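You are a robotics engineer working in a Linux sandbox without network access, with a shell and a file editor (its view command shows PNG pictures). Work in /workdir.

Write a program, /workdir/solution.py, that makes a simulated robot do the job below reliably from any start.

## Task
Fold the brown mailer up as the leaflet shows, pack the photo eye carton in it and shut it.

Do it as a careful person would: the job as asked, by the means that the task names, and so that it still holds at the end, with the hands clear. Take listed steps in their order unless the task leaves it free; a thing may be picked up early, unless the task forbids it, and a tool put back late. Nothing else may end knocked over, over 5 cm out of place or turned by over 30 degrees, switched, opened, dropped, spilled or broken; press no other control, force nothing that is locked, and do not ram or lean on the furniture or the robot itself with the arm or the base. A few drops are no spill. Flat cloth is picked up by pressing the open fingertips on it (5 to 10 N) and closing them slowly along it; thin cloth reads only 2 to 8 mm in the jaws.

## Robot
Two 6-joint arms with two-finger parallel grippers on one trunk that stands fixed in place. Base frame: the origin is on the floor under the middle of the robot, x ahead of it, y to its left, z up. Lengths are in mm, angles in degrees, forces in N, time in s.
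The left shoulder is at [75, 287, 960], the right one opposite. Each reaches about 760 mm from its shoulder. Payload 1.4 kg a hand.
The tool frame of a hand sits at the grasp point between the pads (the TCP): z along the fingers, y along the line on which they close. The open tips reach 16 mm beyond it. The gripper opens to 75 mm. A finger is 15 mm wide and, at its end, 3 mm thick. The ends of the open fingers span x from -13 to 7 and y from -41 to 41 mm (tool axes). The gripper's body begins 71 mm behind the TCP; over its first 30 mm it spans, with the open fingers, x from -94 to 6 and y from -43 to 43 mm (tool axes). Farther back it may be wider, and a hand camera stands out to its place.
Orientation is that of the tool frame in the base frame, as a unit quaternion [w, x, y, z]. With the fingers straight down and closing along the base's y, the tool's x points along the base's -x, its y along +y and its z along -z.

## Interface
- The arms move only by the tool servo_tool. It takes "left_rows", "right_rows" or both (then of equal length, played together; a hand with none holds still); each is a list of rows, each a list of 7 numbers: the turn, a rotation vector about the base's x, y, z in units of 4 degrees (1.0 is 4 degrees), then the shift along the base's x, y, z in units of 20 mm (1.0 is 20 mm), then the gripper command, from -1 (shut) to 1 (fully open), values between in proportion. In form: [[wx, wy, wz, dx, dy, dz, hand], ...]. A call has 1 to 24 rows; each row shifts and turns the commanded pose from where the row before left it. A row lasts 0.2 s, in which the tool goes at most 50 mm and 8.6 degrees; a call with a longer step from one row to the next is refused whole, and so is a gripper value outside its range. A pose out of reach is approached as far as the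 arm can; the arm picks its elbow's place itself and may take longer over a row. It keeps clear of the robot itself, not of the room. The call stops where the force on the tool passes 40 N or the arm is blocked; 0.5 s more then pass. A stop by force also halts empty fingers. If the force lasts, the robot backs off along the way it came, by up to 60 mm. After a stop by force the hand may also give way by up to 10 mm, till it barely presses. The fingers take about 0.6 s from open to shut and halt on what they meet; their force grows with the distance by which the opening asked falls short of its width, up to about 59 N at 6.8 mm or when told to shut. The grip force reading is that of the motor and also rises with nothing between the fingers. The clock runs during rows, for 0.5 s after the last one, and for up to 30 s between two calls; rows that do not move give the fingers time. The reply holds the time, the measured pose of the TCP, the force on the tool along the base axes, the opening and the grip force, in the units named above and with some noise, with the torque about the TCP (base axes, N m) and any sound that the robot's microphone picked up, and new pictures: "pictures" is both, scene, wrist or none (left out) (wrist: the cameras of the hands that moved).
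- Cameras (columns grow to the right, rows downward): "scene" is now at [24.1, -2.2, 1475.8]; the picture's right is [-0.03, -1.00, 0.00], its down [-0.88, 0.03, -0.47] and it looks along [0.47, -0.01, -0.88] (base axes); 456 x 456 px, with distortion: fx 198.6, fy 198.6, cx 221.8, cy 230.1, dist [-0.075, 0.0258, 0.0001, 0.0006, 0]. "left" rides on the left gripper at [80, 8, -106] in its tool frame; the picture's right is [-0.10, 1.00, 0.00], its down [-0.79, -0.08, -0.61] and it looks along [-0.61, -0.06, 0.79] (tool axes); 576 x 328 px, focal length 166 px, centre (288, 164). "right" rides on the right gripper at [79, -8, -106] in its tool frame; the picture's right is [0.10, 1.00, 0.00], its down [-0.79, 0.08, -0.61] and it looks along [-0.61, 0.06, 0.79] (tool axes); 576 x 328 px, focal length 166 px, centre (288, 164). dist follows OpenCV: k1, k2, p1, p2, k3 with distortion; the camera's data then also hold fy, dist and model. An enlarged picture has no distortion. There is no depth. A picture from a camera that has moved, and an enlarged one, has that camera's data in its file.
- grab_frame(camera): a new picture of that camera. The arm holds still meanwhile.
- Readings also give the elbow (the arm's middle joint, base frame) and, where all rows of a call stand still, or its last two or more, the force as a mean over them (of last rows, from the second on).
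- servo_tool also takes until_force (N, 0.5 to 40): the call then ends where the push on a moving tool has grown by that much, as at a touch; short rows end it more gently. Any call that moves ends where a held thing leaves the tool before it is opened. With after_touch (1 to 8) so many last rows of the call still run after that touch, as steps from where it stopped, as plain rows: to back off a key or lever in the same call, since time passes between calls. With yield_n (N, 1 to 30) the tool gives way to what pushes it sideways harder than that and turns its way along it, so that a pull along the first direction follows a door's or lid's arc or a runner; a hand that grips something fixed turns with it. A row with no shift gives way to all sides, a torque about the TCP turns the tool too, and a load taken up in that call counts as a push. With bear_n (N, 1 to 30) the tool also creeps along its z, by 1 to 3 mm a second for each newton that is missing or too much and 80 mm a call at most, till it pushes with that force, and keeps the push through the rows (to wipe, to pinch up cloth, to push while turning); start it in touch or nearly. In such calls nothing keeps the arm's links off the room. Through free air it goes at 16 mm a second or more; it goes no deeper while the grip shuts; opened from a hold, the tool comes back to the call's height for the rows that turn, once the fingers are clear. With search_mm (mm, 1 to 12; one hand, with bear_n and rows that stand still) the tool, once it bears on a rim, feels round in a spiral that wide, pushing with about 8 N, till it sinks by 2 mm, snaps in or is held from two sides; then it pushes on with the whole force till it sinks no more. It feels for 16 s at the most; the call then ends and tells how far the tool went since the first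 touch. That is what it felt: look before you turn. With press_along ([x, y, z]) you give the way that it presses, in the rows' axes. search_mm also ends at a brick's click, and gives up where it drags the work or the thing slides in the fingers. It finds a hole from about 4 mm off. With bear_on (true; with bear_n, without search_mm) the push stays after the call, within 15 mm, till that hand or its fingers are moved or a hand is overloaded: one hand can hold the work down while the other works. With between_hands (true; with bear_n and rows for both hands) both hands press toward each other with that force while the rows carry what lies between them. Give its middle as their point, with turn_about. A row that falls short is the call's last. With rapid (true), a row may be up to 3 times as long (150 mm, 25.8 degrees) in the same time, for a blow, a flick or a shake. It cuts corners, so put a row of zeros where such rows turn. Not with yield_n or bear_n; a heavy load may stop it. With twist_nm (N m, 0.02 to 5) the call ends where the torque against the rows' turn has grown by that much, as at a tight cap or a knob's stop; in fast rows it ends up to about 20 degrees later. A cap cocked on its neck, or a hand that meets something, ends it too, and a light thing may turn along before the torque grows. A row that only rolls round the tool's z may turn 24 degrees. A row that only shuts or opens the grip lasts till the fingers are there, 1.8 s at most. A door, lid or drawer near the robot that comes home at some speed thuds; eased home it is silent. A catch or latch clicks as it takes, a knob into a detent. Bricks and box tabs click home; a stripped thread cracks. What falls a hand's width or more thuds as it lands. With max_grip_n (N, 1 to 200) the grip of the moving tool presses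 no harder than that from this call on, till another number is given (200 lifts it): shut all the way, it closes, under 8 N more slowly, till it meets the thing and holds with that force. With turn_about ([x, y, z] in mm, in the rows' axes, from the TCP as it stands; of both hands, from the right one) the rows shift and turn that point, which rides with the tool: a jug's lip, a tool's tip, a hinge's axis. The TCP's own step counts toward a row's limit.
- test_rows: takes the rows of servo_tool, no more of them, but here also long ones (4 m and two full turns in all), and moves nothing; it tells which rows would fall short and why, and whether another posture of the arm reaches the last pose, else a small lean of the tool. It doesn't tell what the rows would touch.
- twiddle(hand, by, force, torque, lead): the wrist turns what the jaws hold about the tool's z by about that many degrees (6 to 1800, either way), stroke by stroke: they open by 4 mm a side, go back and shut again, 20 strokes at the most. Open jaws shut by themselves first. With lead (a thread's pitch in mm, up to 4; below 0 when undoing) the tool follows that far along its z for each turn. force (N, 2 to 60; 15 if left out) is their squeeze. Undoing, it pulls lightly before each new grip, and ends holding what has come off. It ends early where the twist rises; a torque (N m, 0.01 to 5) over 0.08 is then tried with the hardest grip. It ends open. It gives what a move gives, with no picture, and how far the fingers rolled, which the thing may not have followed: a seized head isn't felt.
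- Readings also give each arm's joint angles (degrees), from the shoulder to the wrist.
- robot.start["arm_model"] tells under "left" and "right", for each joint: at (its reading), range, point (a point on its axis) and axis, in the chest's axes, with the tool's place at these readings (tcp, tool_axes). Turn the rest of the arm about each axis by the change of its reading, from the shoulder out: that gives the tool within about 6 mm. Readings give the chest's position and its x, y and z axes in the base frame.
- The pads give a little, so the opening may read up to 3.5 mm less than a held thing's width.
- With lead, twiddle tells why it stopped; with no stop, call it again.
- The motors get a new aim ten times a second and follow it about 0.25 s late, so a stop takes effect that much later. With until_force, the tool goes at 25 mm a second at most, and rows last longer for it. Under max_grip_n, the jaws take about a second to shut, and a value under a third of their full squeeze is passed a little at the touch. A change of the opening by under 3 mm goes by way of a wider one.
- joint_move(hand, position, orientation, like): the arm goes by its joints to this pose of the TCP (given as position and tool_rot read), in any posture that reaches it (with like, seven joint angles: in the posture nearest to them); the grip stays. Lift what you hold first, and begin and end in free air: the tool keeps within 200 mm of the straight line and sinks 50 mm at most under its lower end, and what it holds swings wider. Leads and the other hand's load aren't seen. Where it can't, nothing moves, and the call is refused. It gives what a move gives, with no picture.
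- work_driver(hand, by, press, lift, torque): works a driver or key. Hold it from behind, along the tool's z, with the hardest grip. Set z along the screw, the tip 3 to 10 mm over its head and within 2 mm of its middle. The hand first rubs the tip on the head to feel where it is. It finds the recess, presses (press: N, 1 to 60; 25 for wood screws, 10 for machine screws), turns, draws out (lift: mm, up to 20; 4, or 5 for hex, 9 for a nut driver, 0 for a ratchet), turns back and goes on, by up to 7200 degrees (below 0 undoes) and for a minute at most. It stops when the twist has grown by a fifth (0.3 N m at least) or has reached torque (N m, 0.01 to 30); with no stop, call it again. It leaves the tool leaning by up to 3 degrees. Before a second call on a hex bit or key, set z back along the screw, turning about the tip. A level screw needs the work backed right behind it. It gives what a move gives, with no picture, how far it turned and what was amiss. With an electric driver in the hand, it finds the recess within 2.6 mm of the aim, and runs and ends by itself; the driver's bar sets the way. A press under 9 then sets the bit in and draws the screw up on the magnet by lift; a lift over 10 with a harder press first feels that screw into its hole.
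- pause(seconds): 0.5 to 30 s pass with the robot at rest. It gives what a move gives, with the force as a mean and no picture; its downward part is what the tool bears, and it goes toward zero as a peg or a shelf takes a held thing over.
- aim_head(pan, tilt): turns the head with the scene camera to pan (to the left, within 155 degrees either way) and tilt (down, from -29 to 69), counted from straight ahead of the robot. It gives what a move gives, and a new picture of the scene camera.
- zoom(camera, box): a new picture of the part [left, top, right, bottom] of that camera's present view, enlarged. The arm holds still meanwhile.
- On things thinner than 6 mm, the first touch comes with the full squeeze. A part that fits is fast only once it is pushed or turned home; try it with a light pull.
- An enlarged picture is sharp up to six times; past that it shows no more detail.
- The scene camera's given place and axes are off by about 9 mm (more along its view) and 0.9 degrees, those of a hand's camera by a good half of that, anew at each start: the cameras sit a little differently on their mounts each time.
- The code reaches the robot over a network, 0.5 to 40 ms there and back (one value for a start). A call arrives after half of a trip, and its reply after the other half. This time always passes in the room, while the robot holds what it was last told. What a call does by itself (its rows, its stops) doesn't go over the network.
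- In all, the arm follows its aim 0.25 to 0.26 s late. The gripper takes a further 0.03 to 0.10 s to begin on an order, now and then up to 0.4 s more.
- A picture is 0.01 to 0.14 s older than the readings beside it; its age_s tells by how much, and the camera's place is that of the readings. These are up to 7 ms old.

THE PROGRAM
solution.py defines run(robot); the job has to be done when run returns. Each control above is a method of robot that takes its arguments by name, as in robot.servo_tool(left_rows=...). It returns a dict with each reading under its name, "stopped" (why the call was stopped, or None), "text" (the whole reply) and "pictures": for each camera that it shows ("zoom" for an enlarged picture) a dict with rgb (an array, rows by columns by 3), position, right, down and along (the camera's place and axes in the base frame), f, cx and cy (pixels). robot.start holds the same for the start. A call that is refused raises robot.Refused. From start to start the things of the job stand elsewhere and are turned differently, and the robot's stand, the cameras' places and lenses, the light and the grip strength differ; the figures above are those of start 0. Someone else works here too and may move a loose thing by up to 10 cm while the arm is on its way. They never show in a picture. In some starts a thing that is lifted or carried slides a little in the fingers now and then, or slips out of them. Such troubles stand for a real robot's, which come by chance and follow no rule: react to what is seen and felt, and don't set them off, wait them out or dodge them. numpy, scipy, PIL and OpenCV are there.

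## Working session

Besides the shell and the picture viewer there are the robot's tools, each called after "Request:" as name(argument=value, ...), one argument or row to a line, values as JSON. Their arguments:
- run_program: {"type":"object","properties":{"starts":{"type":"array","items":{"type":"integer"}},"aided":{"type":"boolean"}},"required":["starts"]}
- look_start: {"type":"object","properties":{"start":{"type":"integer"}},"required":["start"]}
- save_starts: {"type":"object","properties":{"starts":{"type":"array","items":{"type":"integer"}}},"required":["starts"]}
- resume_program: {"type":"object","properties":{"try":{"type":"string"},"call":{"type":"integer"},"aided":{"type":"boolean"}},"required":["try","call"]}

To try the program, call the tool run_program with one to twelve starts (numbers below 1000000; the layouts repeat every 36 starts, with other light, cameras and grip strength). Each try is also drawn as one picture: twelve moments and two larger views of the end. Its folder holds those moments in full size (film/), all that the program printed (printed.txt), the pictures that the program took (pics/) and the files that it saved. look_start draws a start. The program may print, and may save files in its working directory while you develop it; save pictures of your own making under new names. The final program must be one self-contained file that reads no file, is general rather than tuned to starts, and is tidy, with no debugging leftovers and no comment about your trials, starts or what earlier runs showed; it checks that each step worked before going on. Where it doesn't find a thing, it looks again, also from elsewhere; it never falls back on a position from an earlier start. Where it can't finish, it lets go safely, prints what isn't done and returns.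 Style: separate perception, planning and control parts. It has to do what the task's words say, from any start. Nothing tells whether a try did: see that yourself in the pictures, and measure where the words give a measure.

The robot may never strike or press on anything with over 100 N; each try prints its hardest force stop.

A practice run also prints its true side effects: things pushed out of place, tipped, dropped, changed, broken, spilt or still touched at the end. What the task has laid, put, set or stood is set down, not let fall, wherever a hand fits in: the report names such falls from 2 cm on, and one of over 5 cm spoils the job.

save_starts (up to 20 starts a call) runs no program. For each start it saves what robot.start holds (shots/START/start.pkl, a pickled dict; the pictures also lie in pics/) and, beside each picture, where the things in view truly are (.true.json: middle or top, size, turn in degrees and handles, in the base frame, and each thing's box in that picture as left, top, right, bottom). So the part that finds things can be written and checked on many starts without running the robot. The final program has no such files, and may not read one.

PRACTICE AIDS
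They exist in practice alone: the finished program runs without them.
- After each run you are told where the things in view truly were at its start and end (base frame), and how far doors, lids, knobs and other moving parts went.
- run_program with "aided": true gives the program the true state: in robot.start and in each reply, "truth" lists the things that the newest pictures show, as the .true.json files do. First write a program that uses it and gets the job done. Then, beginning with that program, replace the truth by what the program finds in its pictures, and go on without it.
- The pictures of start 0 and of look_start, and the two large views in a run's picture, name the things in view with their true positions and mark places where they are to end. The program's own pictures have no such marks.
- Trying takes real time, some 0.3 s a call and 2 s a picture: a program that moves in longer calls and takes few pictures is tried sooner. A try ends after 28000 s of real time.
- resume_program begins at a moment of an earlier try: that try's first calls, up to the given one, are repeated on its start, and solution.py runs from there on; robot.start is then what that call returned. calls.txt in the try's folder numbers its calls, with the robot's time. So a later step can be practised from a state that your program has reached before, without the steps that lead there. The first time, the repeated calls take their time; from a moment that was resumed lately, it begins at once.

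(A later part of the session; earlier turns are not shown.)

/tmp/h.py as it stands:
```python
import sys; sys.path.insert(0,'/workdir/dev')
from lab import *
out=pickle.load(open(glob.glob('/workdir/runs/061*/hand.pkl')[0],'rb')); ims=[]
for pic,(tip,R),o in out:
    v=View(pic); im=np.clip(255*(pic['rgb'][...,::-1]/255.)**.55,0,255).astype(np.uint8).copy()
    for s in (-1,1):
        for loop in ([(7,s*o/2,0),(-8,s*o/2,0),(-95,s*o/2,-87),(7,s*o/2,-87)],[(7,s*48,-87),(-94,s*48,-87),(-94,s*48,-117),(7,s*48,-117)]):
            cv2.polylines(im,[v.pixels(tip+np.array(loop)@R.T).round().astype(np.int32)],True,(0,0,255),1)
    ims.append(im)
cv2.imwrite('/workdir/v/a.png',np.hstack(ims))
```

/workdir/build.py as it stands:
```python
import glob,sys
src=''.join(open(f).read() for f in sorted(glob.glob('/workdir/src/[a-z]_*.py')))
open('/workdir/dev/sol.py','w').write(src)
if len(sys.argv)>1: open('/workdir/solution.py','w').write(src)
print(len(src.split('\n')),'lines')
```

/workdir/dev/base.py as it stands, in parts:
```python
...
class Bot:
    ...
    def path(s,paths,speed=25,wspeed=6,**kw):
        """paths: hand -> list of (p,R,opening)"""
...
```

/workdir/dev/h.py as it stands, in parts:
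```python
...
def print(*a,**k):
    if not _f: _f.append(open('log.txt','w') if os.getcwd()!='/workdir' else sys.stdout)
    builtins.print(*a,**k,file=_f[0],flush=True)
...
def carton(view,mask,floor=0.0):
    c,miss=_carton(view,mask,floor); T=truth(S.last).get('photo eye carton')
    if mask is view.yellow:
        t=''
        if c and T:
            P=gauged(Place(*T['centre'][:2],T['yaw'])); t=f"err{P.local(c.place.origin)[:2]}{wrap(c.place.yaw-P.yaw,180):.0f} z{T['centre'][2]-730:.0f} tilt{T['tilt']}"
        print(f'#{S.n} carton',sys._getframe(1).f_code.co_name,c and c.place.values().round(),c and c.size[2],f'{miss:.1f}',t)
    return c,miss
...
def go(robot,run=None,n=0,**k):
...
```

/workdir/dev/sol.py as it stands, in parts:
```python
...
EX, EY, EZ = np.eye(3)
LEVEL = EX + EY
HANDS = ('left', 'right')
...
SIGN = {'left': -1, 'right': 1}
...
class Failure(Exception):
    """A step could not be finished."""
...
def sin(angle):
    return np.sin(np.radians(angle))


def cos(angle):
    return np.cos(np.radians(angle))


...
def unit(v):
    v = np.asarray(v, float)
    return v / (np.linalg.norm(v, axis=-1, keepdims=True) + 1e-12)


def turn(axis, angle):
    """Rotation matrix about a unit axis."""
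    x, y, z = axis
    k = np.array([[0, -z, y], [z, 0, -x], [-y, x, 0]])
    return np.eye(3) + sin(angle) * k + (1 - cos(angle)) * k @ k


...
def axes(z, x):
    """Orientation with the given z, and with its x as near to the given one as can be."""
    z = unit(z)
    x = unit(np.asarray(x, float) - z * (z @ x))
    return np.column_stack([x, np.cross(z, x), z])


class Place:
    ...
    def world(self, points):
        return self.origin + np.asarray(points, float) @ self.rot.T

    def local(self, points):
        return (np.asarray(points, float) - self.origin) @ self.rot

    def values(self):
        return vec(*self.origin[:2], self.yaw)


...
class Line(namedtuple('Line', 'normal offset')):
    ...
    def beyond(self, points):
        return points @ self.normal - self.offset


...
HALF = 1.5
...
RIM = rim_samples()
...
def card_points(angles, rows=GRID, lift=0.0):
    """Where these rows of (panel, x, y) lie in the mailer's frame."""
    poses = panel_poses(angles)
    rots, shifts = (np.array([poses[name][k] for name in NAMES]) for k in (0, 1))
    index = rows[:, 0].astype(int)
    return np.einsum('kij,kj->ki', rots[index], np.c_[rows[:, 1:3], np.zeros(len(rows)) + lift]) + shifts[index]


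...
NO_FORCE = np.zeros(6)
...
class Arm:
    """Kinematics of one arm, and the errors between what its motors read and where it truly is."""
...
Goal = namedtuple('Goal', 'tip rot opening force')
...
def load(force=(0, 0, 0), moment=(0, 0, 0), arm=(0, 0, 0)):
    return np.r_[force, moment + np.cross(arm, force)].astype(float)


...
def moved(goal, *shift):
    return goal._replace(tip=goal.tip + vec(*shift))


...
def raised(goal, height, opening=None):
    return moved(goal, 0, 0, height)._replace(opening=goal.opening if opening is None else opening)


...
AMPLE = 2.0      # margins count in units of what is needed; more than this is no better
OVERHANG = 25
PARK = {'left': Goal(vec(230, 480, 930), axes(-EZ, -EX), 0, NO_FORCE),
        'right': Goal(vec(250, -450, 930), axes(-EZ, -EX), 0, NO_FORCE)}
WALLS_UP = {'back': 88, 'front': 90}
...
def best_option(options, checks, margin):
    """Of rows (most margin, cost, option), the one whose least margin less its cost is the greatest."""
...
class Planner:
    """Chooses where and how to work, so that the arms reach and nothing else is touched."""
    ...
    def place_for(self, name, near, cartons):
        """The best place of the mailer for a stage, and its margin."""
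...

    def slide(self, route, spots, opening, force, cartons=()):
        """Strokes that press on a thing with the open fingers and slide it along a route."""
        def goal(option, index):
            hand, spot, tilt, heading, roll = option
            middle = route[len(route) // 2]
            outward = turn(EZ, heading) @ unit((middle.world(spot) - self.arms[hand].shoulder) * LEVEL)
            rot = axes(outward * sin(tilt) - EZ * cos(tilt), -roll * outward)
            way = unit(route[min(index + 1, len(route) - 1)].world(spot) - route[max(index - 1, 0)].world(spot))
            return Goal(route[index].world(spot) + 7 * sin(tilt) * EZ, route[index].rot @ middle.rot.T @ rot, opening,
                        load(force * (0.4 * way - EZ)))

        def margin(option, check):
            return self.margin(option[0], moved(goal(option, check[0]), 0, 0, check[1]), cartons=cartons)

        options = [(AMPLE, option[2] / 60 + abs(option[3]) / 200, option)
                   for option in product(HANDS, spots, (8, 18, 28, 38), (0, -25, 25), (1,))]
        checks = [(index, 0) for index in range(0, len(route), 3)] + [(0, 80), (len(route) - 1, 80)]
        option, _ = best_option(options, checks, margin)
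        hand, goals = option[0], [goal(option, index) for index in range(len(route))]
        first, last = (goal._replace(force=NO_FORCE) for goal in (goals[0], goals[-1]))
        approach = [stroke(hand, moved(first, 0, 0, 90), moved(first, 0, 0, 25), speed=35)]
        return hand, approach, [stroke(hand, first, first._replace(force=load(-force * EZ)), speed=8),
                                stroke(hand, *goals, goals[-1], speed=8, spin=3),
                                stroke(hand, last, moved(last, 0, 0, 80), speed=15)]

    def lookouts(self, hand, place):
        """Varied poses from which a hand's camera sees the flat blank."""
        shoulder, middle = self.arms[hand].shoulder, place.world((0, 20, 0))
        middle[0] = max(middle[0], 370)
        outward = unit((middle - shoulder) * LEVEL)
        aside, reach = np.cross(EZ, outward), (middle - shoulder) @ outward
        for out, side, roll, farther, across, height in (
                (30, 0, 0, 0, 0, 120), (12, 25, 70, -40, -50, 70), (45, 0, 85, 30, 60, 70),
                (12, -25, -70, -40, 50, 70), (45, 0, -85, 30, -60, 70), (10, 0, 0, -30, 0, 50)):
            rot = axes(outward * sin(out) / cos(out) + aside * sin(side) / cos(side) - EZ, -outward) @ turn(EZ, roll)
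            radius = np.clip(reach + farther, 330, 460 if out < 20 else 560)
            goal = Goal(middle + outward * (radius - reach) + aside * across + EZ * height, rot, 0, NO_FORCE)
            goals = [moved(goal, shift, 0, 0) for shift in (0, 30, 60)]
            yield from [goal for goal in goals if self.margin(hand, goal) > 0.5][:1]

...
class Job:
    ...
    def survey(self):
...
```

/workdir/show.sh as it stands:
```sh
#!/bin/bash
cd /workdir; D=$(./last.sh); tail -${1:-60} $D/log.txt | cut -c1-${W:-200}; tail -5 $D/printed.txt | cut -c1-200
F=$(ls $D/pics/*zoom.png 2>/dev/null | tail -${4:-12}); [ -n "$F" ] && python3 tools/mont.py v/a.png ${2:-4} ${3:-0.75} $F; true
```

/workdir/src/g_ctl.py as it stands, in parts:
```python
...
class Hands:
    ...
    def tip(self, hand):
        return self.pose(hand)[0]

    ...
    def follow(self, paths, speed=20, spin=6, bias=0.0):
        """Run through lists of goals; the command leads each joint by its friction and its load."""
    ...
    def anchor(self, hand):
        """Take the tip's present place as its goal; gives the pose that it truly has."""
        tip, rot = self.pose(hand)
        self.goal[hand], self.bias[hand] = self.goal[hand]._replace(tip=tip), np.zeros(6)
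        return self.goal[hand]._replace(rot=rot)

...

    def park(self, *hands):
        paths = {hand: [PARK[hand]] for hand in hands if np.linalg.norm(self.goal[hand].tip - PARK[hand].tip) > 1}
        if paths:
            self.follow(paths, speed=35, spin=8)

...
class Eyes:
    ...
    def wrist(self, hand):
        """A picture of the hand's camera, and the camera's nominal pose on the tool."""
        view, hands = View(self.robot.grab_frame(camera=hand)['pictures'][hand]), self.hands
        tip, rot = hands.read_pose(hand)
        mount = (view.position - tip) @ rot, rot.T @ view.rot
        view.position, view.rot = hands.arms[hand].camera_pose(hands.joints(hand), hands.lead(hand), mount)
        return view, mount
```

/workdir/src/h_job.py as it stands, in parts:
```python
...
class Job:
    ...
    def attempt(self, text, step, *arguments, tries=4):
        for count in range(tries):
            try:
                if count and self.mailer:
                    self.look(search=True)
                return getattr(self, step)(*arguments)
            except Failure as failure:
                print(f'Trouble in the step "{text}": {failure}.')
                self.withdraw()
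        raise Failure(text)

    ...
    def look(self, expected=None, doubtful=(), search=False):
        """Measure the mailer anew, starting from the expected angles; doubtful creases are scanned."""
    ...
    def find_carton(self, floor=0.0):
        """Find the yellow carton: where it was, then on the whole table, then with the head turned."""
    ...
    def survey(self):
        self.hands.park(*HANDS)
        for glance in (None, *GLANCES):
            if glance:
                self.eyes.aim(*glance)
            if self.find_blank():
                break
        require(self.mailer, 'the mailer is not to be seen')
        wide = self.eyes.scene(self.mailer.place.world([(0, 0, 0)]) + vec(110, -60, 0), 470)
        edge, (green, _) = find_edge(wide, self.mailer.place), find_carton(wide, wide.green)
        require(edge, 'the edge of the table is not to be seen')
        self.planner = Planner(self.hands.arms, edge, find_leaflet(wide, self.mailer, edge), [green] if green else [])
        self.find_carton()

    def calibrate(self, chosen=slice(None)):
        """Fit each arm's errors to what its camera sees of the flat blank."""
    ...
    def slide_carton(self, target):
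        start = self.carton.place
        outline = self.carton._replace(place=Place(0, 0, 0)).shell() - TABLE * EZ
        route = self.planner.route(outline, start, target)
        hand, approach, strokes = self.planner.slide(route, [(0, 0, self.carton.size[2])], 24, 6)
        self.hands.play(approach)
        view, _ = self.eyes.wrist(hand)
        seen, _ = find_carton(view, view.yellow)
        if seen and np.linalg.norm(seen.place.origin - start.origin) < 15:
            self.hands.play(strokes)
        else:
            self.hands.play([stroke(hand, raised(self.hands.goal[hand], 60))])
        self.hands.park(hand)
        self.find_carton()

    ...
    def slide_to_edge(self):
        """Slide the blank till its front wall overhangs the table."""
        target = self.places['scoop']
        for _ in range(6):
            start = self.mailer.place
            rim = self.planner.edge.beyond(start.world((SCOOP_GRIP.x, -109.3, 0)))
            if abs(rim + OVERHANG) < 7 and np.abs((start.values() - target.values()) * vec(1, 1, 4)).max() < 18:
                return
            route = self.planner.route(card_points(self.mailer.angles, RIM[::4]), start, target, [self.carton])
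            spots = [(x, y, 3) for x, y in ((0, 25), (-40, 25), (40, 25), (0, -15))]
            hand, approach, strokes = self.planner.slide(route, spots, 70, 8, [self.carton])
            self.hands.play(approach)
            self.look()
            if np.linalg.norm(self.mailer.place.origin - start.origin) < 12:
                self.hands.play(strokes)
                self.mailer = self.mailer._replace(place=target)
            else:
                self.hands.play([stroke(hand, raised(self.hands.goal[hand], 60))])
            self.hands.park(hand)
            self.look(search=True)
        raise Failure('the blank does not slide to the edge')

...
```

```bash
cd /workdir && cat src/c_arm.py src/d_see.py
```

```text
# ---------------------------------------------------------------------------- model: the arms
# An arm's pose is that of its tip: the point midway between the ends of its fingers.

TIP = vec(0, 0, 16)
NO_FORCE = np.zeros(6)
Sighting = namedtuple('Sighting', 'joints lead mount position rot weight')


class Arm:
    """Kinematics of one arm, and the errors between what its motors read and where it truly is."""
    LOW = vec(-148, -88, 2, -88, 2, -118)
    HIGH = vec(173, 118, 175, 88, 178, 118)
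    LINKS = np.array([[20, 0, 0], [0, 0, 264], [-60, 0, 245], [0, 0, 74], [0, 0, 0], [44, 0, 182.3]])
    CENTRES = np.array([[0, 0, 0], [0, 0, 132], [-54, 0, 122], [0, 0, 55], [0, 0, 35], [0, 0, 90]])
    MASSES = vec(0.15, 1.47, 0.98, 0.47, 0.4, 0.8)
    STIFFNESS = vec(80, 80, 80, 10, 10, 10)            # N m per radian
    FRICTION = vec(0.37, 0.47, 0.4, 0.62, 0.65, 0.62)  # lead of the command that starts an unloaded joint
    BINDING = vec(0.086, 0.086, 0.086, 0.38, 0.38, 0.38)  # and its growth for each N m of load
    SAG = vec(0, 0.039, 0.084, 0.254, 0.579, 0)        # degrees per N m of weight
    PLAY = vec(0.175, 0.071, 0.031, 0.05, 0.104, 0.062)
    # Balls that cover the arm: link, middle in the link's frame, radius.
    BALLS = np.array([
        (1, 0, 0, 130, 45), (1, 0, 0, 200, 45), (2, 0, 0, 0, 60), (2, -55, 0, 40, 52), (2, -60, 0, 100, 42),
        (2, -60, 0, 150, 40), (2, -60, 0, 200, 38), (2, -60, 0, 245, 38), (3, -42, 0, 28, 34), (3, -45, 0, 74, 33),
        (3, -72, 0, 74, 37), (4, 0, 0, -12, 35), (4, 0, 0, 25, 32), (4, 0, 0, 55, 33),
        *[(5, x, y, 95, 26) for x in (-30, 0, 30) for y in (-27, 27)], (5, 12, 0, 130, 32), (5, 36, 0, 160, 16),
        (5, 55, 0, 45, 12), (5, 90, 0, 50, 12), (5, 126, 0, 55, 24)])
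    # Unknown at the start: joint offsets, camera shift and turn, shoulder shift and turn.
    USUAL = vec(*[0] * 16, -0.75, 0)
    SPREAD = vec(0.5, 0.5, 0.5, 2.5, 2, 1.5, 4, 4, 4, 0.5, 0.5, 0.5, 16, 14, 8, 0.3, 0.4, 1)

    def __init__(self, hand, shoulder):
        self.sign, self.shoulder = SIGN[hand], np.asarray(shoulder, float)
        self.errors, self.sightings = self.USUAL.copy(), []

    def links(self, q):
        """Each joint's point and axis and each link's orientation, then the tip."""
        s, point, rot = self.sign, self.shoulder, np.eye(3)
        points, spins, rots = [], [], []
        for axis, angle, link in zip((s * EZ, EY, EY, EY, s * EX, s * EZ), q - vec(0, 0, 0, 0, 90, 0),
                                     self.LINKS):
            points.append(point)
            spins.append(rot @ axis)
            rot = rot @ turn(axis, angle)
            rots.append(rot)
            point = point + rot @ link
        return np.array(points), np.array(spins), np.array(rots), point

    def forward(self, q):
        _, _, rots, tip = self.links(q)
        return tip, rots[-1]

    def spheres(self, q):
        points, _, rots, _ = self.links(q)
        link = self.BALLS[:, 0]
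        return points[link] + np.einsum('kij,kj->ki', rots[link], self.BALLS[:, 1:4]), self.BALLS[:, 4]

    def inverse(self, tip, rot):
        """Joint angles for a pose, and how far they are from the nearest limit."""
        wrist = tip - rot @ self.LINKS[5] - self.shoulder
        heading = bearing(wrist)
        r = turn(EZ, -heading) @ rot
        pitch = (bearing((r[2, 2], r[0, 2])) + 60) % 360 - 60
        out, up = np.hypot(*wrist[:2]) - 20 - 74 * sin(pitch), wrist[2] - 74 * cos(pitch)
        upper, lower, span = 264, np.hypot(60, 245), np.hypot(out, up)
        bend = np.degrees(np.arccos(np.clip((span**2 - upper**2 - lower**2) / (2 * upper * lower), -1, 1)))
        shoulder = bearing((up, out)) - bearing((upper + lower * cos(bend), lower * sin(bend)))
        elbow = bend + bearing((245, 60))
        q = vec(self.sign * heading, shoulder, elbow, pitch - shoulder - elbow,
                90 - self.sign * np.degrees(np.arcsin(np.clip(r[1, 2], -1, 1))),
                self.sign * bearing((r[1, 1], r[1, 0])))
        return q, min((q - self.LOW).min(), (self.HIGH - q).min(), 0.7 * (upper + lower - span))

    def weight(self, q):
        """The torque of the arm's weight about each joint."""
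        points, spins, rots, _ = self.links(q)
        centres = points + np.einsum('kij,kj->ki', rots, self.CENTRES)
        mass = np.cumsum(self.MASSES[::-1])[::-1, None]
        moment = np.cumsum((self.MASSES[:, None] * centres)[::-1], 0)[::-1] - mass * points
        return (np.cross(moment, -0.00981 * EZ) * spins).sum(1)

    def sag(self, q):
        return self.SAG * self.weight(q)

    def levers(self, q):
        """The tip's shift for a radian of each joint."""
        points, spins, _, tip = self.links(q)
        return np.cross(spins, tip - points)

    def torques(self, q, load):
        """The joint torques in N m at which the tip gives out this force and this moment in N mm."""
        points, spins, _, tip = self.links(q)
        return (np.cross(spins, tip - points) @ load[:3] + spins @ load[3:]) / 1000

    def give(self, q, load):
        """The lead of the command over the joints that makes the tip give out this load."""
        return np.degrees(self.torques(q, load) / self.STIFFNESS)

    def friction(self, q, load=NO_FORCE):
        return self.FRICTION + self.BINDING * np.abs(self.weight(q) - self.torques(q, load))

    def bearable(self, q, load):
        """The load, scaled down till the lead that it takes does not count as a blocked arm."""
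        if np.linalg.norm(load[:3]) < 12:
            return load
        (tip0, rot0), (tip1, rot1) = self.forward(q), self.forward(q + self.give(q, load))
        return load * min(1, 88 / np.linalg.norm(tip1 - tip0), 13 / np.linalg.norm(to_rotvec(rot1 @ rot0.T)))

    def true_pose(self, q, lead, errors=None):
        """Where the tip truly is at these readings; lead is the command less the reading."""
        errors = self.errors if errors is None else errors
        tip, rot = self.forward(q + errors[:6] + self.sag(q) - self.PLAY * np.clip(lead / self.friction(q), -1, 1))
        lean = from_rotvec(errors[15:])
        return self.shoulder + errors[12:15] + lean @ (tip - self.shoulder), lean @ rot

    def readings(self, tip, rot):
        """The readings at which the tip truly has this pose, and their margin to the limits."""
        lean = from_rotvec(self.errors[15:])
        q, margin = self.inverse(self.shoulder + (tip - self.shoulder - self.errors[12:15]) @ lean, lean.T @ rot)
        q = q - self.errors[:6] - self.sag(q)
        return q, min((q - self.LOW).min(), (self.HIGH - q).min(), margin + 3)

    def camera_pose(self, q, lead, mount, errors=None):
        errors = self.errors if errors is None else errors
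        tip, rot = self.true_pose(q, lead, errors)
        return tip + rot @ (mount[0] + errors[6:9]), rot @ from_rotvec(errors[9:12]) @ mount[1]

    def learn(self, sightings):
        """Fit the errors to measured poses of the hand's camera."""
        def misfit(errors):
            rows = [(errors - self.USUAL) / self.SPREAD]
            for seen in sightings:
                position, rot = self.camera_pose(seen.joints, seen.lead, seen.mount, errors)
                rows.append(seen.weight @ np.r_[position - seen.position, to_rotvec(rot @ seen.rot.T)])
            return np.concatenate(rows)

        self.errors = least_squares(misfit, self.errors, x_scale=self.SPREAD, max_nfev=4).x


# -------------------------------------------------------------------------------- perception

class View:
    """A picture together with the best known pose of its camera."""

    def __init__(self, picture):
        self.rgb = picture['rgb']
        self.position = np.array(picture['position'], float)
        self.rot = axes(picture['along'], np.array(picture['right'], float))
        self.focal = vec(picture['f'], picture.get('fy') or picture['f'])
        self.centre = vec(picture['cx'], picture['cy']) - 0.5
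        self.dist = picture.get('dist')
        self.colours()

    def colours(self):
        """Balance the colours on the grey of the table, then mark card, cartons and gripper."""
        smooth = cv2.GaussianBlur(self.rgb.astype(np.float32), (0, 0), 0.7)
        light = smooth.mean(2)
        warmth = (smooth[..., 0] + 8) / (smooth[..., 2] + 8)
        bright = (light > 0.6 * np.percentile(light, 97)) & (smooth[..., 1] < 1.35 * smooth[..., 0])
        coolest = np.percentile(warmth[bright], 8)
        grey = np.median(smooth[bright & (warmth < 1.12 * coolest) & (warmth > 0.95 * coolest)], 0)
        tint = smooth / grey
        red, green, blue = tint.transpose(2, 0, 1)
        self.light, self.chroma = tint.mean(2), red - blue
        self.strength = self.chroma / (red + 0.05)
        hue = (green - blue) / np.maximum(self.chroma, 1e-3)
        self.yellow = shrunk((self.strength > 0.42) & (hue > 0.68) & (hue < 1.15), 2)
        self.green = shrunk((green - red > 0.18 * green) & (green > blue) & (self.light > 0.2), 2)
        self.brown = ((self.strength > 0.15) & (self.strength < 0.72) & (hue > 0.25) & (hue < 0.95)
                      & (self.light > 0.12) & ~grown(self.yellow, 5))
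        self.hidden = shrunk((self.light < 0.56) & (self.strength < 0.15), 5)

    def hide(self, centres, radii):
        """Mark what lies behind these balls as hidden."""
        mask = self.hidden.astype(np.uint8)
        for pixel, depth, radius in zip(self.pixels(centres), self.depth(centres), radii):
            cv2.circle(mask, tuple(map(int, pixel)), int(self.focal[0] * radius / max(depth, 50)), 1, -1)
        self.hidden = (mask > 0) & ~shrunk(self.brown, 5)

    def nudge(self, change):
        self.position = self.position + change[:3]
        self.rot = from_rotvec(change[3:]) @ self.rot

    def depth(self, points):
        return (points - self.position) @ self.rot[:, 2]

    def pixels(self, points, change=None):
        position, rot = self.position, self.rot
        if change is not None:
            position, rot = position + change[:3], from_rotvec(change[3:]) @ rot
        seen = (np.asarray(points, float) - position) @ rot
        flat = seen[..., :2] / np.maximum(seen[..., 2:], 1.0)
        if self.dist is not None:
            r2 = np.minimum((flat**2).sum(-1, keepdims=True), 4.0)
            flat = flat * (1 + self.dist[0] * r2 + self.dist[1] * r2**2)
        return self.centre + self.focal * flat

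    def cast(self, points, height=TABLE):
        """Where the lines of sight through these points reach this height."""
        rays = points - self.position
        return self.position + rays * (height - self.position[2]) / rays[..., 2:]

    def ground(self, pixels, height=TABLE):
        flat = (pixels - self.centre) / self.focal
        return self.cast(self.position + np.c_[flat, np.ones(len(flat))] @ self.rot.T, height)

    def inside(self, pixels, border=3):
        return ((pixels >= border) & (pixels < vec(*self.light.shape[::-1]) - 1 - border)).all(-1)


def shrunk(mask, size):
    """The mask without its specks and hairs."""
    return cv2.morphologyEx(mask.astype(np.uint8), cv2.MORPH_OPEN, np.ones((size, size), np.uint8)) > 0


def grown(mask, size):
    return cv2.dilate(mask.astype(np.uint8), cv2.getStructuringElement(cv2.MORPH_ELLIPSE, (size, size))) > 0


def sample(image, pixels):
    grid = np.asarray(pixels, np.float32).reshape(len(pixels), -1, 2)
    values = cv2.remap(image.astype(np.float32), grid, None, cv2.INTER_LINEAR, borderMode=cv2.BORDER_REPLICATE)
    return values.reshape(pixels.shape[:-1])


def painted(shape, polygons):
    mask = np.zeros(shape, np.uint8)
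    for polygon in polygons:
        cv2.fillPoly(mask, [np.round(16 * np.clip(polygon, -9e3, 9e3)).astype(np.int32)], 1, shift=4)
    return mask > 0


def peak(response, steps, reach):
    """Offset and height of the best response in each row, favouring the near ones."""
    best = np.argmax(response * (1 - 0.5 * (steps / reach) ** 2), 1).clip(1, len(steps) - 2)
    before, at, after = (response[np.arange(len(best)), best + k] for k in (-1, 0, 1))
    fine = np.clip(0.5 * (before - after) / np.minimum(before - 2 * at + after, -1e-6), -1, 1)
    return steps[best] + (steps[1] - steps[0]) * fine, at


def robust_step(misfit, values, centre, spread, scale, share):
    """One reweighted Gauss-Newton step; gives the new values and their information matrix."""
    residual = misfit(values)
    slope = np.array([(misfit(values + 0.01 * e) - residual) / 0.01 for e in np.eye(len(values))]).T
    weight = share / (1 + (residual / scale) ** 2) ** 2 / scale**2
    information = slope.T @ (weight[:, None] * slope) + np.diag(spread**-2.0)
    pull = slope.T @ (weight * residual) + (values - centre) / spread**2
    return values - np.linalg.solve(information, pull), information


def card_ends(view, pixels, normals, reach):
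    """How far along each normal the card ends, and whether it is seen to end at all."""
    steps = np.arange(-reach - 1, reach + 1.01, 0.5)
    line = pixels[:, None] + steps[:, None] * normals[:, None]
    chroma = sample(view.chroma, line)
    drop, steps, line = chroma[:, :-4] - chroma[:, 4:], steps[2:-2], line[:, 2:-2]
    drop[sample(view.hidden | view.brown, line + 3 * normals[:, None]) > 0.1] = 0
    drop[sample(view.brown, line - 2 * normals[:, None]) < 0.5] = 0
    offset, height = peak(drop, steps, reach)
    return offset, view.inside(pixels) & (height > 0.04) & (sample(view.hidden, pixels) < 0.5)


def locate_camera(view, place, spread):
    """Correct a view's pose by the outline of the flat blank; gives the change and its covariance."""
    rim = RIM[RIM[:, 5] < 0]
    points = place.world(np.c_[rim[:, 1:3], np.full(len(rim), 2 * HALF)])
    outward = np.c_[rim[:, 3:5], np.zeros(len(rim))] @ place.rot.T
    change = np.zeros(6)
    for reach in (30, 24, 16, 10, 6, 4, 2.5, 2, 2)[0 if spread[3] > 2 else 4:]:
        pixels = view.pixels(points, change)
        along = unit(view.pixels(points + 0.5 * np.cross(EZ, outward), change) - pixels)
        normals = view.pixels(points + 0.5 * outward, change) - pixels
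        normals = unit(normals - along * (normals * along).sum(1, keepdims=True))
        offset, found = card_ends(view, pixels, normals, reach)
        found &= view.depth(points) > 30
        if found.sum() < 40:
            return None

        def misfit(values):
            return ((view.pixels(points, values) - pixels) * normals).sum(1)[found] - offset[found]

        for _ in range(3):
            change, information = robust_step(misfit, change, 0, spread, reach / 4, 0.25 if reach < 5 else 0.05)
    if (np.abs(misfit(change)) < 0.7).sum() < 110:
        return None
    view.nudge(change)
    return change, np.linalg.inv(information)


def card_faces(mailer):
    """The outlines of both faces of all panels, in the base frame."""
    poses = panel_poses(mailer.angles)
    return [mailer.place.world(np.c_[panel.outline, np.full(len(panel.outline), lift)] @ poses[name][0].T
                               + poses[name][1]) for name, panel in PANELS.items() for lift in (-HALF, HALF)]


def search_mailer(view, mailer, reach, turns, cell=4.0):
    """The place within reach at which the mailer's shadow from the camera fits the brown best."""
    half, wide = 72, 72 + int(reach / cell)
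    steps = np.arange(-wide, wide + 1) * cell
    chart = np.stack([*np.meshgrid(steps, steps), np.zeros((len(steps),) * 2)], -1) + mailer.place.origin
    pixels = view.pixels(chart)
    brown = sample(view.brown, pixels) * view.inside(pixels)
    plain = sample(~(view.brown | view.hidden | grown(view.yellow, 15)), pixels) * view.inside(pixels)
    best = -np.inf, mailer.place
    for yaw in mailer.place.yaw + turns:
        trial = mailer._replace(place=Place(*mailer.place.origin[:2], yaw))
        shadow = painted((2 * half + 1,) * 2, [(view.cast(face) - trial.place.origin)[:, :2] / cell + half
                                               for face in card_faces(trial)])
        score = cv2.matchTemplate((brown - plain).astype(np.float32), shadow.astype(np.float32), cv2.TM_CCORR)
        _, top, _, (column, row) = cv2.minMaxLoc(score)
        if top > best[0]:
            best = top, Place(*chart[row + half, column + half, :2], yaw)
    return mailer._replace(place=best[1])


def card_edges(view, mailer, rim=RIM):
    """The edges of the card that the camera can see: rows of RIM, their lifts, pixels and normals."""
    rows, lifts = np.vstack([rim, rim]), np.repeat([-HALF, HALF], len(rim))
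    points = mailer.points(rows, lifts)
    pixels = view.pixels(points)
    along = unit(view.pixels(mailer.points(rows[:, :3] + rows[:, [5, 4, 3]] * vec(0, -0.5, 0.5), lifts)) - pixels)
    normals = along[:, ::-1] * vec(1, -1)
    middles = view.pixels(mailer.points(rows[:, :3] - rows[:, [5, 3, 4]] * vec(0, 1, 1)))
    normals *= np.where(((pixels - middles) * normals).sum(1) < 0, -1, 1)[:, None]
    seen = view.inside(pixels) & (sample(view.hidden, pixels) < 0.5)
    return rows[seen], lifts[seen], pixels[seen], normals[seen]


def fit_mailer(view, mailer, spreads):
    """Refine the place and the named angles by the outline; gives the mailer and the share that fits."""
    names = list(spreads)
    start = np.r_[mailer.place.values(), [mailer.angles.get(name, 0) for name in names]]
    values, spread = start, vec(8, 8, 5, *spreads.values())

    def posed(values):
        return Mailer(Place(*values[:3]), {**mailer.angles, **dict(zip(names, values[3:]))})

    for reach in (18, 14, 10, 7, 4, 3, 2.5):
        rows, lifts, pixels, normals = card_edges(view, posed(values))
        cover = painted(view.light.shape, [view.pixels(face) for face in card_faces(posed(values))])
        outer = sample(cover, pixels + 1.8 * normals) < 0.3
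        if outer.sum() < 20:
            return mailer, 0.0
        rows, lifts, pixels, normals = rows[outer], lifts[outer], pixels[outer], normals[outer]
        offset, found = card_ends(view, pixels, normals, reach)

        def misfit(values):
            return ((view.pixels(posed(values).points(rows, lifts)) - pixels) * normals).sum(1)[found] - offset[found]

        for _ in range(2):
            values, _ = robust_step(misfit, values, start, spread, reach / 3, 0.1)
    return posed(values), (np.abs(misfit(values)) < 1.5).sum() / len(found)


def unshaded(view, mailer, points):
    """Which of these points no panel hides from the camera."""
    eye, points, seen = mailer.place.local(view.position), mailer.place.local(points), np.ones(len(points), bool)
    for index, (rot, shift) in enumerate(panel_poses(mailer.angles).values()):
        start, ends = (eye - shift) @ rot, (points - shift) @ rot
        share = start[2] / (start[2] - ends[:, 2] + 1e-9)
        cells = np.clip(start[:2] + share[:, None] * (ends - start)[:, :2] + 280, 0, 559).astype(int)
        seen &= (share < 0) | (share > 0.998) | (PANEL_CHART[cells[:, 1], cells[:, 0]] != index)
    return seen


PANEL_CHART = sum((index + 1) * ndimage.binary_erosion(painted((560, 560), [np.array(panel.outline) + 280]))
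                  for index, panel in enumerate(PANELS.values())) - 1


def scan_crease(view, mailer, name, angles):
    """The angle of one crease at which the outline and the shading of the card fit best."""
    evidence = view.brown * 1.0 - ~(view.brown | view.hidden | grown(view.yellow, 15))
    shade = np.log(cv2.GaussianBlur(view.light, (0, 0), 1.2) + 0.05)
    moving = [index for index, other in enumerate(NAMES) if hangs_on(other, name)]

    def merit(angle):
        trial = mailer.bent({name: angle})
        rows, lifts, pixels, normals = card_edges(view, trial, RIM[np.isin(RIM[:, 0], moving)])
        area = evidence[painted(evidence.shape, [view.pixels(face) for face in card_faces(trial)])].sum()
        if len(rows) == 0:
            return area
        seen = unshaded(view, trial, trial.points(rows, lifts))
        step = np.abs(sample(shade, pixels + 2 * normals) - sample(shade, pixels - 2 * normals))
        return area + 12 * (np.minimum(step / 0.15, 1) - 0.45)[seen].sum()

    return mailer.bent({name: max(angles, key=merit)})


def table_chart(view, middle, normal, across, along):
    """Points of the table in rows across a normal, and their pixels."""
    points = middle + across[:, None, None] * normal + along[:, None] * np.cross(normal, EZ)
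    return points, view.pixels(points)


def find_edge(view, place):
    """The table's near edge, where its bright top ends above its dark side."""
    covered = grown(view.brown | view.yellow | shrunk(view.hidden, 25), 7)
    middle, across, best = place.origin + vec(70, -70, 0), np.arange(-340.0, -40), (0, None)
    for angle in np.arange(15, 76, 0.5):
        normal = vec(cos(angle), sin(angle), 0)
        _, pixels = table_chart(view, middle, normal, across, np.arange(-260, 261, 4))
        light, clear = sample(view.light, pixels), (sample(covered, pixels) < 0.1) & view.inside(pixels)
        score = (np.minimum(light[4:] - light[:-4], 0.2) * (clear[4:] & clear[:-4])).sum(1)
        if score.max() > best[0]:
            best = score.max(), Line(normal, normal @ middle + across[2 + score.argmax()])
    return best[1] if best[0] > 2 else None


def find_leaflet(view, mailer, edge):
    """The foot of the leaflet, a little before the nearest row of its brown drawings."""
    middle = mailer.place.origin - edge.normal * edge.beyond(mailer.place.origin)
    points, pixels = table_chart(view, middle, edge.normal, np.arange(300, 620, 4), np.arange(-450, 450, 4))
    blank = grown(painted(view.light.shape, [view.pixels(face) for face in card_faces(mailer)]), 11)
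    drawn = points[(sample(shrunk(view.brown & ~blank, 3), pixels) > 0.5) & view.inside(pixels)]
    if len(drawn) < 60:
        return Line(edge.normal, edge.offset + 420)

    def spread(normal):
        depths = drawn @ normal
        return np.minimum(depths - np.percentile(depths, 1), 60).mean()

    normal = min((turn(EZ, angle) @ edge.normal for angle in range(-24, 25, 2)), key=spread)
    return Line(normal, np.percentile(drawn @ normal, 1) - 38)


def find_carton(view, mask, floor=0.0):
    """The carton whose colour is marked, and by how many mm its outline misses that of the colour."""
    scale = (view.position[2] - TABLE) / view.focal[0]
    labels, count = ndimage.label(grown(mask, 2 * int(9 / scale) + 1))
    areas = ndimage.sum(mask, labels, range(count + 1))
    if areas.max() * scale**2 < 250:
        return None, np.inf
    spots = np.argwhere(mask & (labels == areas.argmax()))[:, ::-1].astype(float)
    ground = view.ground(spots, TABLE + floor + 17)[:, :2].astype(np.float32)
    (x, y), (length, width), yaw = cv2.minAreaRect(ground)
    ways = np.array([cos(np.arange(0, 360, 10)), sin(np.arange(0, 360, 10))])
    extents, fits = (spots @ ways).max(0) + 0.8, []
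    for size in Carton.SIZES:
        def misfit(values):
            corners = view.pixels(Carton(Place(*values), size, floor).corners())
            return ((corners @ ways).max(0) - extents) * scale

        fit = least_squares(misfit, (x, y, yaw + 90 * (width > length)), loss='soft_l1')
        fits.append((Carton(Place(*fit.x), size, floor), np.sqrt(np.mean(misfit(fit.x) ** 2))))
    return min(fits, key=lambda fit: fit[1])
```

```bash
cd /workdir && cat runs/095*/log.txt; cat sh2.sh; cat solution.py; ls runs/095*/
```

```text
== #0 survey t0
#5 carton find_carton [ 549. -174.  120.] 26 2.5 err[-0.3  5.9]2 z13 tilt0
#6 carton find_carton [ 551. -172.  118.] 26 0.6 err[0.5 2.7]-0 z13 tilt0
== #6 calibrate t10
#28 look calibrate 0.99 err[-0.1  0.5]-0.0 mv[0. 0.]0 
#50 look calibrate 0.98 err[0.  0.4]-0.0 mv[ 0. -0.]0 
== #50 make_room t90
places d153 1 sc(374,-14,-64) wa(362,33,-58) le(386,-36,-70) ri(374,123,-100) li(386,58,-88) 0.9
== #50 crease_walls t98
#51 look pinch_front 0.99 err[-0.   0.4]-0.0 mv[-0. -0.]0 
#53 look slide_to_edge 0.96 err[-0.6 -0.1]-0.4 mv[1. 0.]0 
#58 look slide_to_edge 1.00 err[-0.9 -0.3]-0.1 mv[-34.  17.]-12 
#60 look slide_to_edge 0.92 err[-0.9 -0.2]-0.1 mv[1. 0.]0 
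#65 look slide_to_edge 0.99 err[-0.9 -0.5]-0.5 mv[-17.   7.]-10 
#67 look slide_to_edge 0.90 err[-1.  -0.3]-0.3 mv[1. 0.]0 
#72 look slide_to_edge 0.98 err[-1.2 -0.5]-0.3 mv[-11.   4.]-9 
#74 look slide_to_edge 0.88 err[-0.9 -0.2]-0.4 mv[1. 0.]0 
#79 look slide_to_edge 0.98 err[-1.  -0.4]-0.2 mv[-9.  4.]-9 
#81 look slide_to_edge 0.89 err[-1.  -0.2]-0.3 mv[1. 0.]0 
#86 look slide_to_edge 0.98 err[-1.3 -0.4]-0.1 mv[-8.  3.]-9 
#88 look slide_to_edge 0.91 err[-1.1 -0.3]-0.2 mv[1. 0.]0 
#93 look slide_to_edge 0.98 err[-1.  -0.4]-0.5 mv[-7.  3.]-8 
Trouble in the step "crease the front and back walls": the blank does not slide to the edge.
GAVE UP crease the front and back walls Lo=0 Lt=0 Li=0 Ri=-0 LF=0 LB=0 Ro=0 Rt=-0 F=0 B=0 lid=0 Lw=0 RF=0 RB=0 flap=-0 Rw=0
calls 93 real 191s cpu 17s sim 159s
#!/bin/bash
cd /workdir; rm -f v/a.png; W=250 ./show.sh ${1:-30} ${2:-4} ${3:-0.55} ${4:-12} | sed -E 's/(Lo|Lt|Li|Ro|Rt|Ri|LF|RF|LB|RB)=-?[0-9]+ //g'
import sys; sys.path.insert(0,'/workdir/dev')
from h import *
def run(robot):
    go(robot,tries=1)
calls.txt
film
film.png
log.txt
looks.pkl
pics
printed.txt
solution.py
state0.pkl
state50.pkl
state6.pkl
```

```bash
cd /workdir && grep -n "def drag" -A32 dev/job.py | head -60; python3 - <<'E'
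import sys,pickle
sys.path.insert(0,'dev')
from sol import *
D=pickle.load(open('data/survey.pkl','rb'))
for k in (D if isinstance(D,dict) else range(len(D))):
    m,e,l,y,g=D[k]
    print(k,np.round(m.place.values() if hasattr(m,'place') else m),round(e.offset),np.round(y.place.values()) if y else None)
E
```

```text
0 [346.  22. -36.] 146 [ 556. -113.   79.]
1 [432. 105. -81.] 241 [ 647. -161.   32.]
2 [347.  82. -32.] 155 [ 544. -202.  112.]
3 [380. -25. -35.] 101 [ 604. -201.   88.]
4 [375. 154. -14.] 242 [ 656. -115.   37.]
5 [405. 137. -58.] 203 [ 582. -106.   32.]
6 [509. 125.  18.] 259 [645. -66.  63.]
7 [387. 132. -56.] 196 [562. -64.  78.]
8 [410. -58. -69.] 111 [ 586. -181.    7.]
9 [276.  37. -36.] 112 [ 564. -155.   36.]
10 [373.  69.  15.] 137 [ 521. -163.   28.]
11 [346. -58. -55.] 91 [ 515. -275.  168.]
12 [277.  84. -25.] 150 [ 544. -134.   71.]
13 [384. 158. -81.] 238 [547. -69.  51.]
14 [383.  88. -80.] 153 [ 551. -171.  118.]
15 [348. 179. -66.] 242 [ 676. -108.   36.]
16 [371. 102. -33.] 198 [ 527. -137.  140.]
17 [420. 111. -25.] 254 [ 649. -138.   58.]
```

```bash
cd /workdir && python3 - <<'E'
import re
p='src/f_places.py'; s=open(p).read()
a=s.index("    def slide(self"); b=s.index("    def lookouts")
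s=s[:a]+'''    def pressing(self, hand, route, spot, opening, cartons=(), force=7):
        """The goals of a hand that presses on a spot of a sliding thing, and their margin."""
        def goal(lean, index):
            outward = turn(EZ, lean[1]) @ unit((tips[index] - self.arms[hand].shoulder) * LEVEL)
            rot = axes(outward * sin(lean[0]) - EZ * cos(lean[0]), -outward)
            way = unit(tips[min(index + 1, len(tips) - 1)] - tips[max(index - 1, 0)])
            return Goal(tips[index] + 7 * sin(lean[0]) * EZ, rot, opening, load(force * (0.65 * way - EZ)))

        def margin(lean, check):
            return self.margin(hand, moved(goal(lean, check[0]), 0, 0, check[1]), cartons=cartons)

        tips = [place.world(spot) for place in route]
        options = [(AMPLE, lean[0] / 60 + abs(lean[1]) / 200, lean) for lean in product((8, 18, 28, 38), (0, -25, 25))]
        checks = [(index, 0) for index in range(0, len(route), 3)] + [(0, 80), (len(route) - 1, 80)]
        lean, least = best_option(options, checks, margin)
        return [goal(lean, index) for index in range(len(route))], least

    def drag_blank(self, route, cartons):
        """The paths of both hands as they press on two spots of the blank that lie well apart."""
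        def margin(paths, index):
            return self.margin('right', paths['right'][index], paths['left'][index]) - 0.5

        spots = [(x, y, 2 * HALF) for x, y in DRAG_SPOTS if min(self.edge.beyond(place.world((x, y, 0))) for place in route) > 20]
        left, right = ([self.pressing(hand, route, spot, 0, cartons) for spot in spots] for hand in HANDS)
        options = [(min(a[1], b[1], np.linalg.norm(a[0][0].tip - b[0][0].tip) / 60 - 2), 0, dict(left=a[0], right=b[0]))
                   for a, b in product(left, right)]
        return best_option(options, range(0, len(route), 3), margin)

'''+s[b:]
s=s.replace("OVERHANG = 25\n","OVERHANG = 25\nDRAG_SPOTS = [(x * s, y) for s in (1, -1) for x, y in ((60, -25), (60, 25), (120, 30), (120, -30), (178, 0), (55, 135), (55, 190))]\n")
open(p,'w').write(s)
E
python3 build.py; cat dev/why.py | head -30
cat > dev/tdrag.py <<'E'
import sys,pickle,time
sys.path.insert(0,'/workdir/dev')
from sol import *
D=pickle.load(open('/workdir/data/survey.pkl','rb'))
arms={h:Arm(h,(75,-287*SIGN[h],960)) for h in HANDS}
j=pickle.load(open('/workdir/runs/095_start14/state50.pkl','rb'))[0]
arms={h:Arm(h,j.hands.arms[h].shoulder) for h in HANDS}; print(arms['left'].shoulder)
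for k in range(18):
    m,e,l,y,g=D[k]; t=time.time()
    P=Planner(arms,e,l,[g] if g else [])
    tg,mg=P.place_for('scoop',m.place,[y])
    route=P.route(card_points({},RIM[::4]),m.place,tg,[y])
    paths,least=P.drag_blank(route,[y])
    print(k,m.place.values().round(),tg.values().round(),f'{mg:.1f} {least:.1f}',len(route),*[(m.place.local(paths[h][0].tip)[:2].round(),round(np.degrees(np.arccos(-paths[h][0].rot[2,2])))) for h in HANDS],f'{time.time()-t:.1f}s')
E
python3 dev/tdrag.py
```

```text
2075 lines
import pickle,sys
sys.path.insert(0,'/workdir/dev')
from sol import *
np.set_printoptions(precision=0,suppress=True,linewidth=200)
def why(P,name,place,n=5):
    rows=[]
    for hand,goal,other in moments(P.stages[name].strokes):
        g=to_world(goal,place,hand); m=P.margin(hand,g,other and to_world(other,place,OTHER[hand]))
        c,r,m0=P.balls(hand,g); a=P.arms[hand]; q,lim=a.readings(g.tip,g.rot); ld=q+a.give(q,a.bearable(q,g.force)); j=np.minimum(np.minimum(q,ld)-Arm.LOW,Arm.HIGH-np.maximum(q,ld))
        kind='gap/obst' if m<m0-1e-6 else f'j{j.argmin()+1}' if abs(j.min()/12-m)<1e-6 else 'far' if abs(lim/12-m)<1e-6 else 'stand'
        rows.append((m,f'{hand[0]}{goal.tip}o{goal.opening:.0f} {kind} {m:.1f}'))
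    print('    ',' | '.join(t for m,t in sorted(rows)[:n]))
if __name__=='__main__':
    S=pickle.load(open('/workdir/data/survey.pkl','rb'))
    arms={h:Arm(h,(60,-300*SIGN[h],960)) for h in HANDS}
    for a in arms.values(): a.errors=a.errors*0
    for i in map(int,sys.argv[2:]):
        m,e,lf,Y,G=S[i]; P=Planner(arms,e,lf,[G])
        for name in sys.argv[1].split(','):
            p,mg=P.place_for(name,Place(380,80,-75),[]); print(i,f'd{e.offset:.0f}',name,p.values(),f'e{e.beyond(p.origin):.0f} {mg:.1f}'); why(P,name,p)
[ 60.  300.1 960.2]
0 [346.  22. -36.] [338.  -9. -47.] 1.1 2.0 7 (array([ 55., 190.]), 18) (array([-60., -25.]), 8) 0.6s
1 [432. 105. -81.] [422.  62. -64.] 2.0 2.0 7 (array([ 55., 135.]), 28) (array([-120.,  -30.]), 38) 0.9s
2 [347.  82. -32.] [350.  -8. -47.] 1.2 2.0 7 (array([ 55., 190.]), 18) (array([-60., -25.]), 8) 0.6s
3 [380. -25. -35.] [362. -93. -46.] 2.0 2.0 7 (array([-120.,   30.]), 8) (array([120.,  30.]), 18) 0.6s
4 [375. 154. -14.] [362.  99. -48.] 2.0 2.0 7 (array([ 55., 190.]), 18) (array([-60., -25.]), 18) 0.7s
5 [405. 137. -58.] [362.  49. -46.] 2.0 2.0 7 (array([ 55., 190.]), 28) (array([-60., -25.]), 28) 0.7s
6 [509. 125.  18.] [410.  48. -28.] 2.0 2.0 19 (array([ 55., 190.]), 18) (array([-60., -25.]), 28) 0.8s
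7 [387. 132. -56.] [338.  59. -48.] 1.0 2.0 7 (array([-55., 135.]), 8) (array([120., -30.]), 18) 0.7s
8 [410. -58. -69.] [362. -75. -53.] 1.3 2.0 7 (array([-120.,   30.]), 8) (array([120.,  30.]), 18) 0.9s
9 [276.  37. -36.] [350. -65. -54.] 0.9 2.0 7 (array([-55., 135.]), 8) (array([120., -30.]), 8) 0.7s
10 [373.  69.  15.] [326.  -6. -46.] 0.5 2.0 7 (array([-55., 135.]), 8) (array([120., -30.]), 28) 0.7s
11 [346. -58. -55.] [326. -79. -48.] 0.5 2.0 7 (array([-60., -25.]), 8) (array([ 55., 190.]), 28) 0.6s
12 [277.  84. -25.] [338.  -3. -47.] 0.8 2.0 7 (array([-55., 135.]), 8) (array([120., -30.]), 8) 0.8s
13 [384. 158. -81.] [350. 106. -48.] 1.6 2.0 7 (array([ 55., 190.]), 28) (array([-60., -25.]), 38) 0.9s
14 [383.  88. -80.] [338.   4. -46.] 1.0 2.0 7 (array([-120.,   30.]), 8) (array([120.,  30.]), 8) 1.0s
15 [348. 179. -66.] [362. 102. -47.] 2.0 2.0 7 (array([-120.,   30.]), 8) (array([120.,  30.]), 18) 0.7s
16 [371. 102. -33.] [350.  68. -52.] 1.1 2.0 7 (array([120.,  30.]), 18) (array([-120.,   30.]), 28) 0.6s
17 [420. 111. -25.] [386.  85. -41.] 2.0 2.0 7 (array([120.,  30.]), 18) (array([-120.,   30.]), 28) 0.6s
```

```bash
cd /workdir && python3 - <<'E'
import re
p='src/f_places.py'; s=open(p).read()
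a=s.index("        spots = [(x, y, 2 * HALF)"); b=s.index("    def lookouts")
s=s[:a]+'''        spots = [(x, y, 2 * HALF) for x, y in DRAG_SPOTS if self.edge.beyond(route[-1].world((x, y, 0))) > 20]
        options = []
        for (left, a), (right, b) in product(*([self.pressing(hand, route, spot, 0, cartons) for spot in spots] for hand in HANDS)):
            apart = np.array([one.tip - other.tip for one, other in zip(left, right)])
            options.append((min(a, b, np.linalg.norm(apart[0]) / 60 - 2, apart[:, 1].min() / 60),
                            left[0].rot[2, 2] + right[0].rot[2, 2], dict(left=left, right=right)))
        return best_option(options, range(0, len(route), 3), margin)[0]

'''+s[b:]
open(p,'w').write(s)

p='src/g_ctl.py'; s=open(p).read()
s=s.replace('''    def park(self, *hands):''','''    def hover(self, paths, *heights):
        self.follow({hand: [raised(goals[0], height)._replace(force=NO_FORCE) for height in heights]
                     for hand, goals in paths.items()}, speed=35, spin=8)

    def drag(self, paths):
        """Press down at the start of each path, slide along it, make up for the lag and lift off."""
        self.follow({hand: [goals[0]._replace(force=share * goals[0].force * np.r_[EZ, 0, 0, 0]) for share in (0, 1)]
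                     for hand, goals in paths.items()}, speed=8)
        self.follow(paths, speed=8, spin=3)
        for _ in range(2):
            self.follow({hand: [moved(self.goal[hand], *(goals[-1].tip - self.tip(hand)) * LEVEL)]
                         for hand, goals in paths.items()}, speed=5)
        rests = {hand: self.anchor(hand)._replace(force=NO_FORCE) for hand in paths}
        self.follow({hand: [rest, raised(rest, 15), raised(rest, 80)] for hand, rest in rests.items()})

    def park(self, *hands):''')
open(p,'w').write(s)

p='src/h_job.py'; s=open(p).read()
a=s.index("        hand, approach, strokes = self.planner.slide(route, [(0, 0"); b=s.index("        self.find_carton()\n\n    def make_room")
s=s[:a]+'''        paths = {'right': self.planner.pressing('right', route, (0, 0, self.carton.size[2]), 24, force=5)[0]}
        self.hands.hover(paths, 90, 45)
        view, _ = self.eyes.wrist('right')
        seen, _ = find_carton(view, view.yellow)
        if seen and np.linalg.norm(seen.place.origin - start.origin) < 15:
            self.hands.drag(paths)
        else:
            self.hands.hover(paths, 90)
        self.hands.park('right')
'''+s[b:]
a=s.index("            spots = [(x, y, 3)"); b=s.index("            self.look(search=True)\n        raise Failure('the blank does not slide")
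s=s[:a]+'''            paths = self.planner.drag_blank(route, [self.carton])
            self.hands.hover(paths, 100, 30)
            self.look()
            if np.linalg.norm(self.mailer.place.origin - start.origin) < 12:
                self.hands.drag(paths)
                self.mailer = self.mailer._replace(place=target)
            else:
                self.hands.hover(paths, 100)
            self.hands.park(*HANDS)
'''+s[b:]
open(p,'w').write(s)
E
python3 build.py; sed -i 's/paths,least=P.drag_blank(route,\[y\])/paths=P.drag_blank(route,[y]); least=0/' dev/tdrag.py; python3 dev/tdrag.py | cut -c1-150 | sed 's/array//g'
cat > solution.py <<'E'
import sys; sys.path.insert(0,'/workdir/dev')
from h import *
def run(robot):
    go(robot,'095',50,tries=1)
E
```

```text
2091 lines
[ 60.  300.1 960.2]
0 [346.  22. -36.] [338.  -9. -47.] 1.1 0.0 7 (([-120.,   30.]), 8) (([120., -30.]), 8) 0.8s
1 [432. 105. -81.] [422.  62. -64.] 2.0 0.0 7 (([-120.,   30.]), 8) (([120., -30.]), 8) 1.0s
2 [347.  82. -32.] [350.  -8. -47.] 1.2 0.0 7 (([-120.,   30.]), 8) (([120., -30.]), 8) 1.0s
3 [380. -25. -35.] [362. -93. -46.] 2.0 0.0 7 (([-120.,   30.]), 8) (([120., -30.]), 8) 0.9s
4 [375. 154. -14.] [362.  99. -48.] 2.0 0.0 7 (([-55., 190.]), 8) (([ 60., -25.]), 28) 1.0s
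5 [405. 137. -58.] [362.  49. -46.] 2.0 0.0 7 (([-120.,   30.]), 8) (([120., -30.]), 18) 1.1s
6 [509. 125.  18.] [410.  48. -28.] 2.0 0.0 19 (([ 55., 190.]), 18) (([-60., -25.]), 28) 1.2s
7 [387. 132. -56.] [338.  59. -48.] 1.0 0.0 7 (([-55., 135.]), 8) (([120., -30.]), 18) 1.2s
8 [410. -58. -69.] [362. -75. -53.] 1.3 0.0 7 (([-120.,   30.]), 8) (([120., -30.]), 8) 1.2s
9 [276.  37. -36.] [350. -65. -54.] 0.9 0.0 7 (([-55., 135.]), 8) (([120., -30.]), 8) 1.1s
10 [373.  69.  15.] [326.  -6. -46.] 0.5 0.0 7 (([-55., 190.]), 8) (([ 60., -25.]), 18) 1.1s
11 [346. -58. -55.] [326. -79. -48.] 0.5 0.0 7 (([-120.,   30.]), 8) (([120., -30.]), 8) 0.9s
12 [277.  84. -25.] [338.  -3. -47.] 0.8 0.0 7 (([-55., 135.]), 8) (([120., -30.]), 8) 1.0s
13 [384. 158. -81.] [350. 106. -48.] 1.6 0.0 7 (([-55., 135.]), 8) (([120., -30.]), 8) 1.0s
14 [383.  88. -80.] [338.   4. -46.] 1.0 0.0 7 (([-120.,   30.]), 8) (([120.,  30.]), 8) 0.9s
15 [348. 179. -66.] [362. 102. -47.] 2.0 0.0 7 (([-120.,   30.]), 8) (([120., -30.]), 8) 1.1s
16 [371. 102. -33.] [350.  68. -52.] 1.1 0.0 7 (([-120.,   30.]), 8) (([120., -30.]), 18) 0.9s
17 [420. 111. -25.] [386.  85. -41.] 2.0 0.0 7 (([-120.,   30.]), 8) (([120., -30.]), 28) 0.6s
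```

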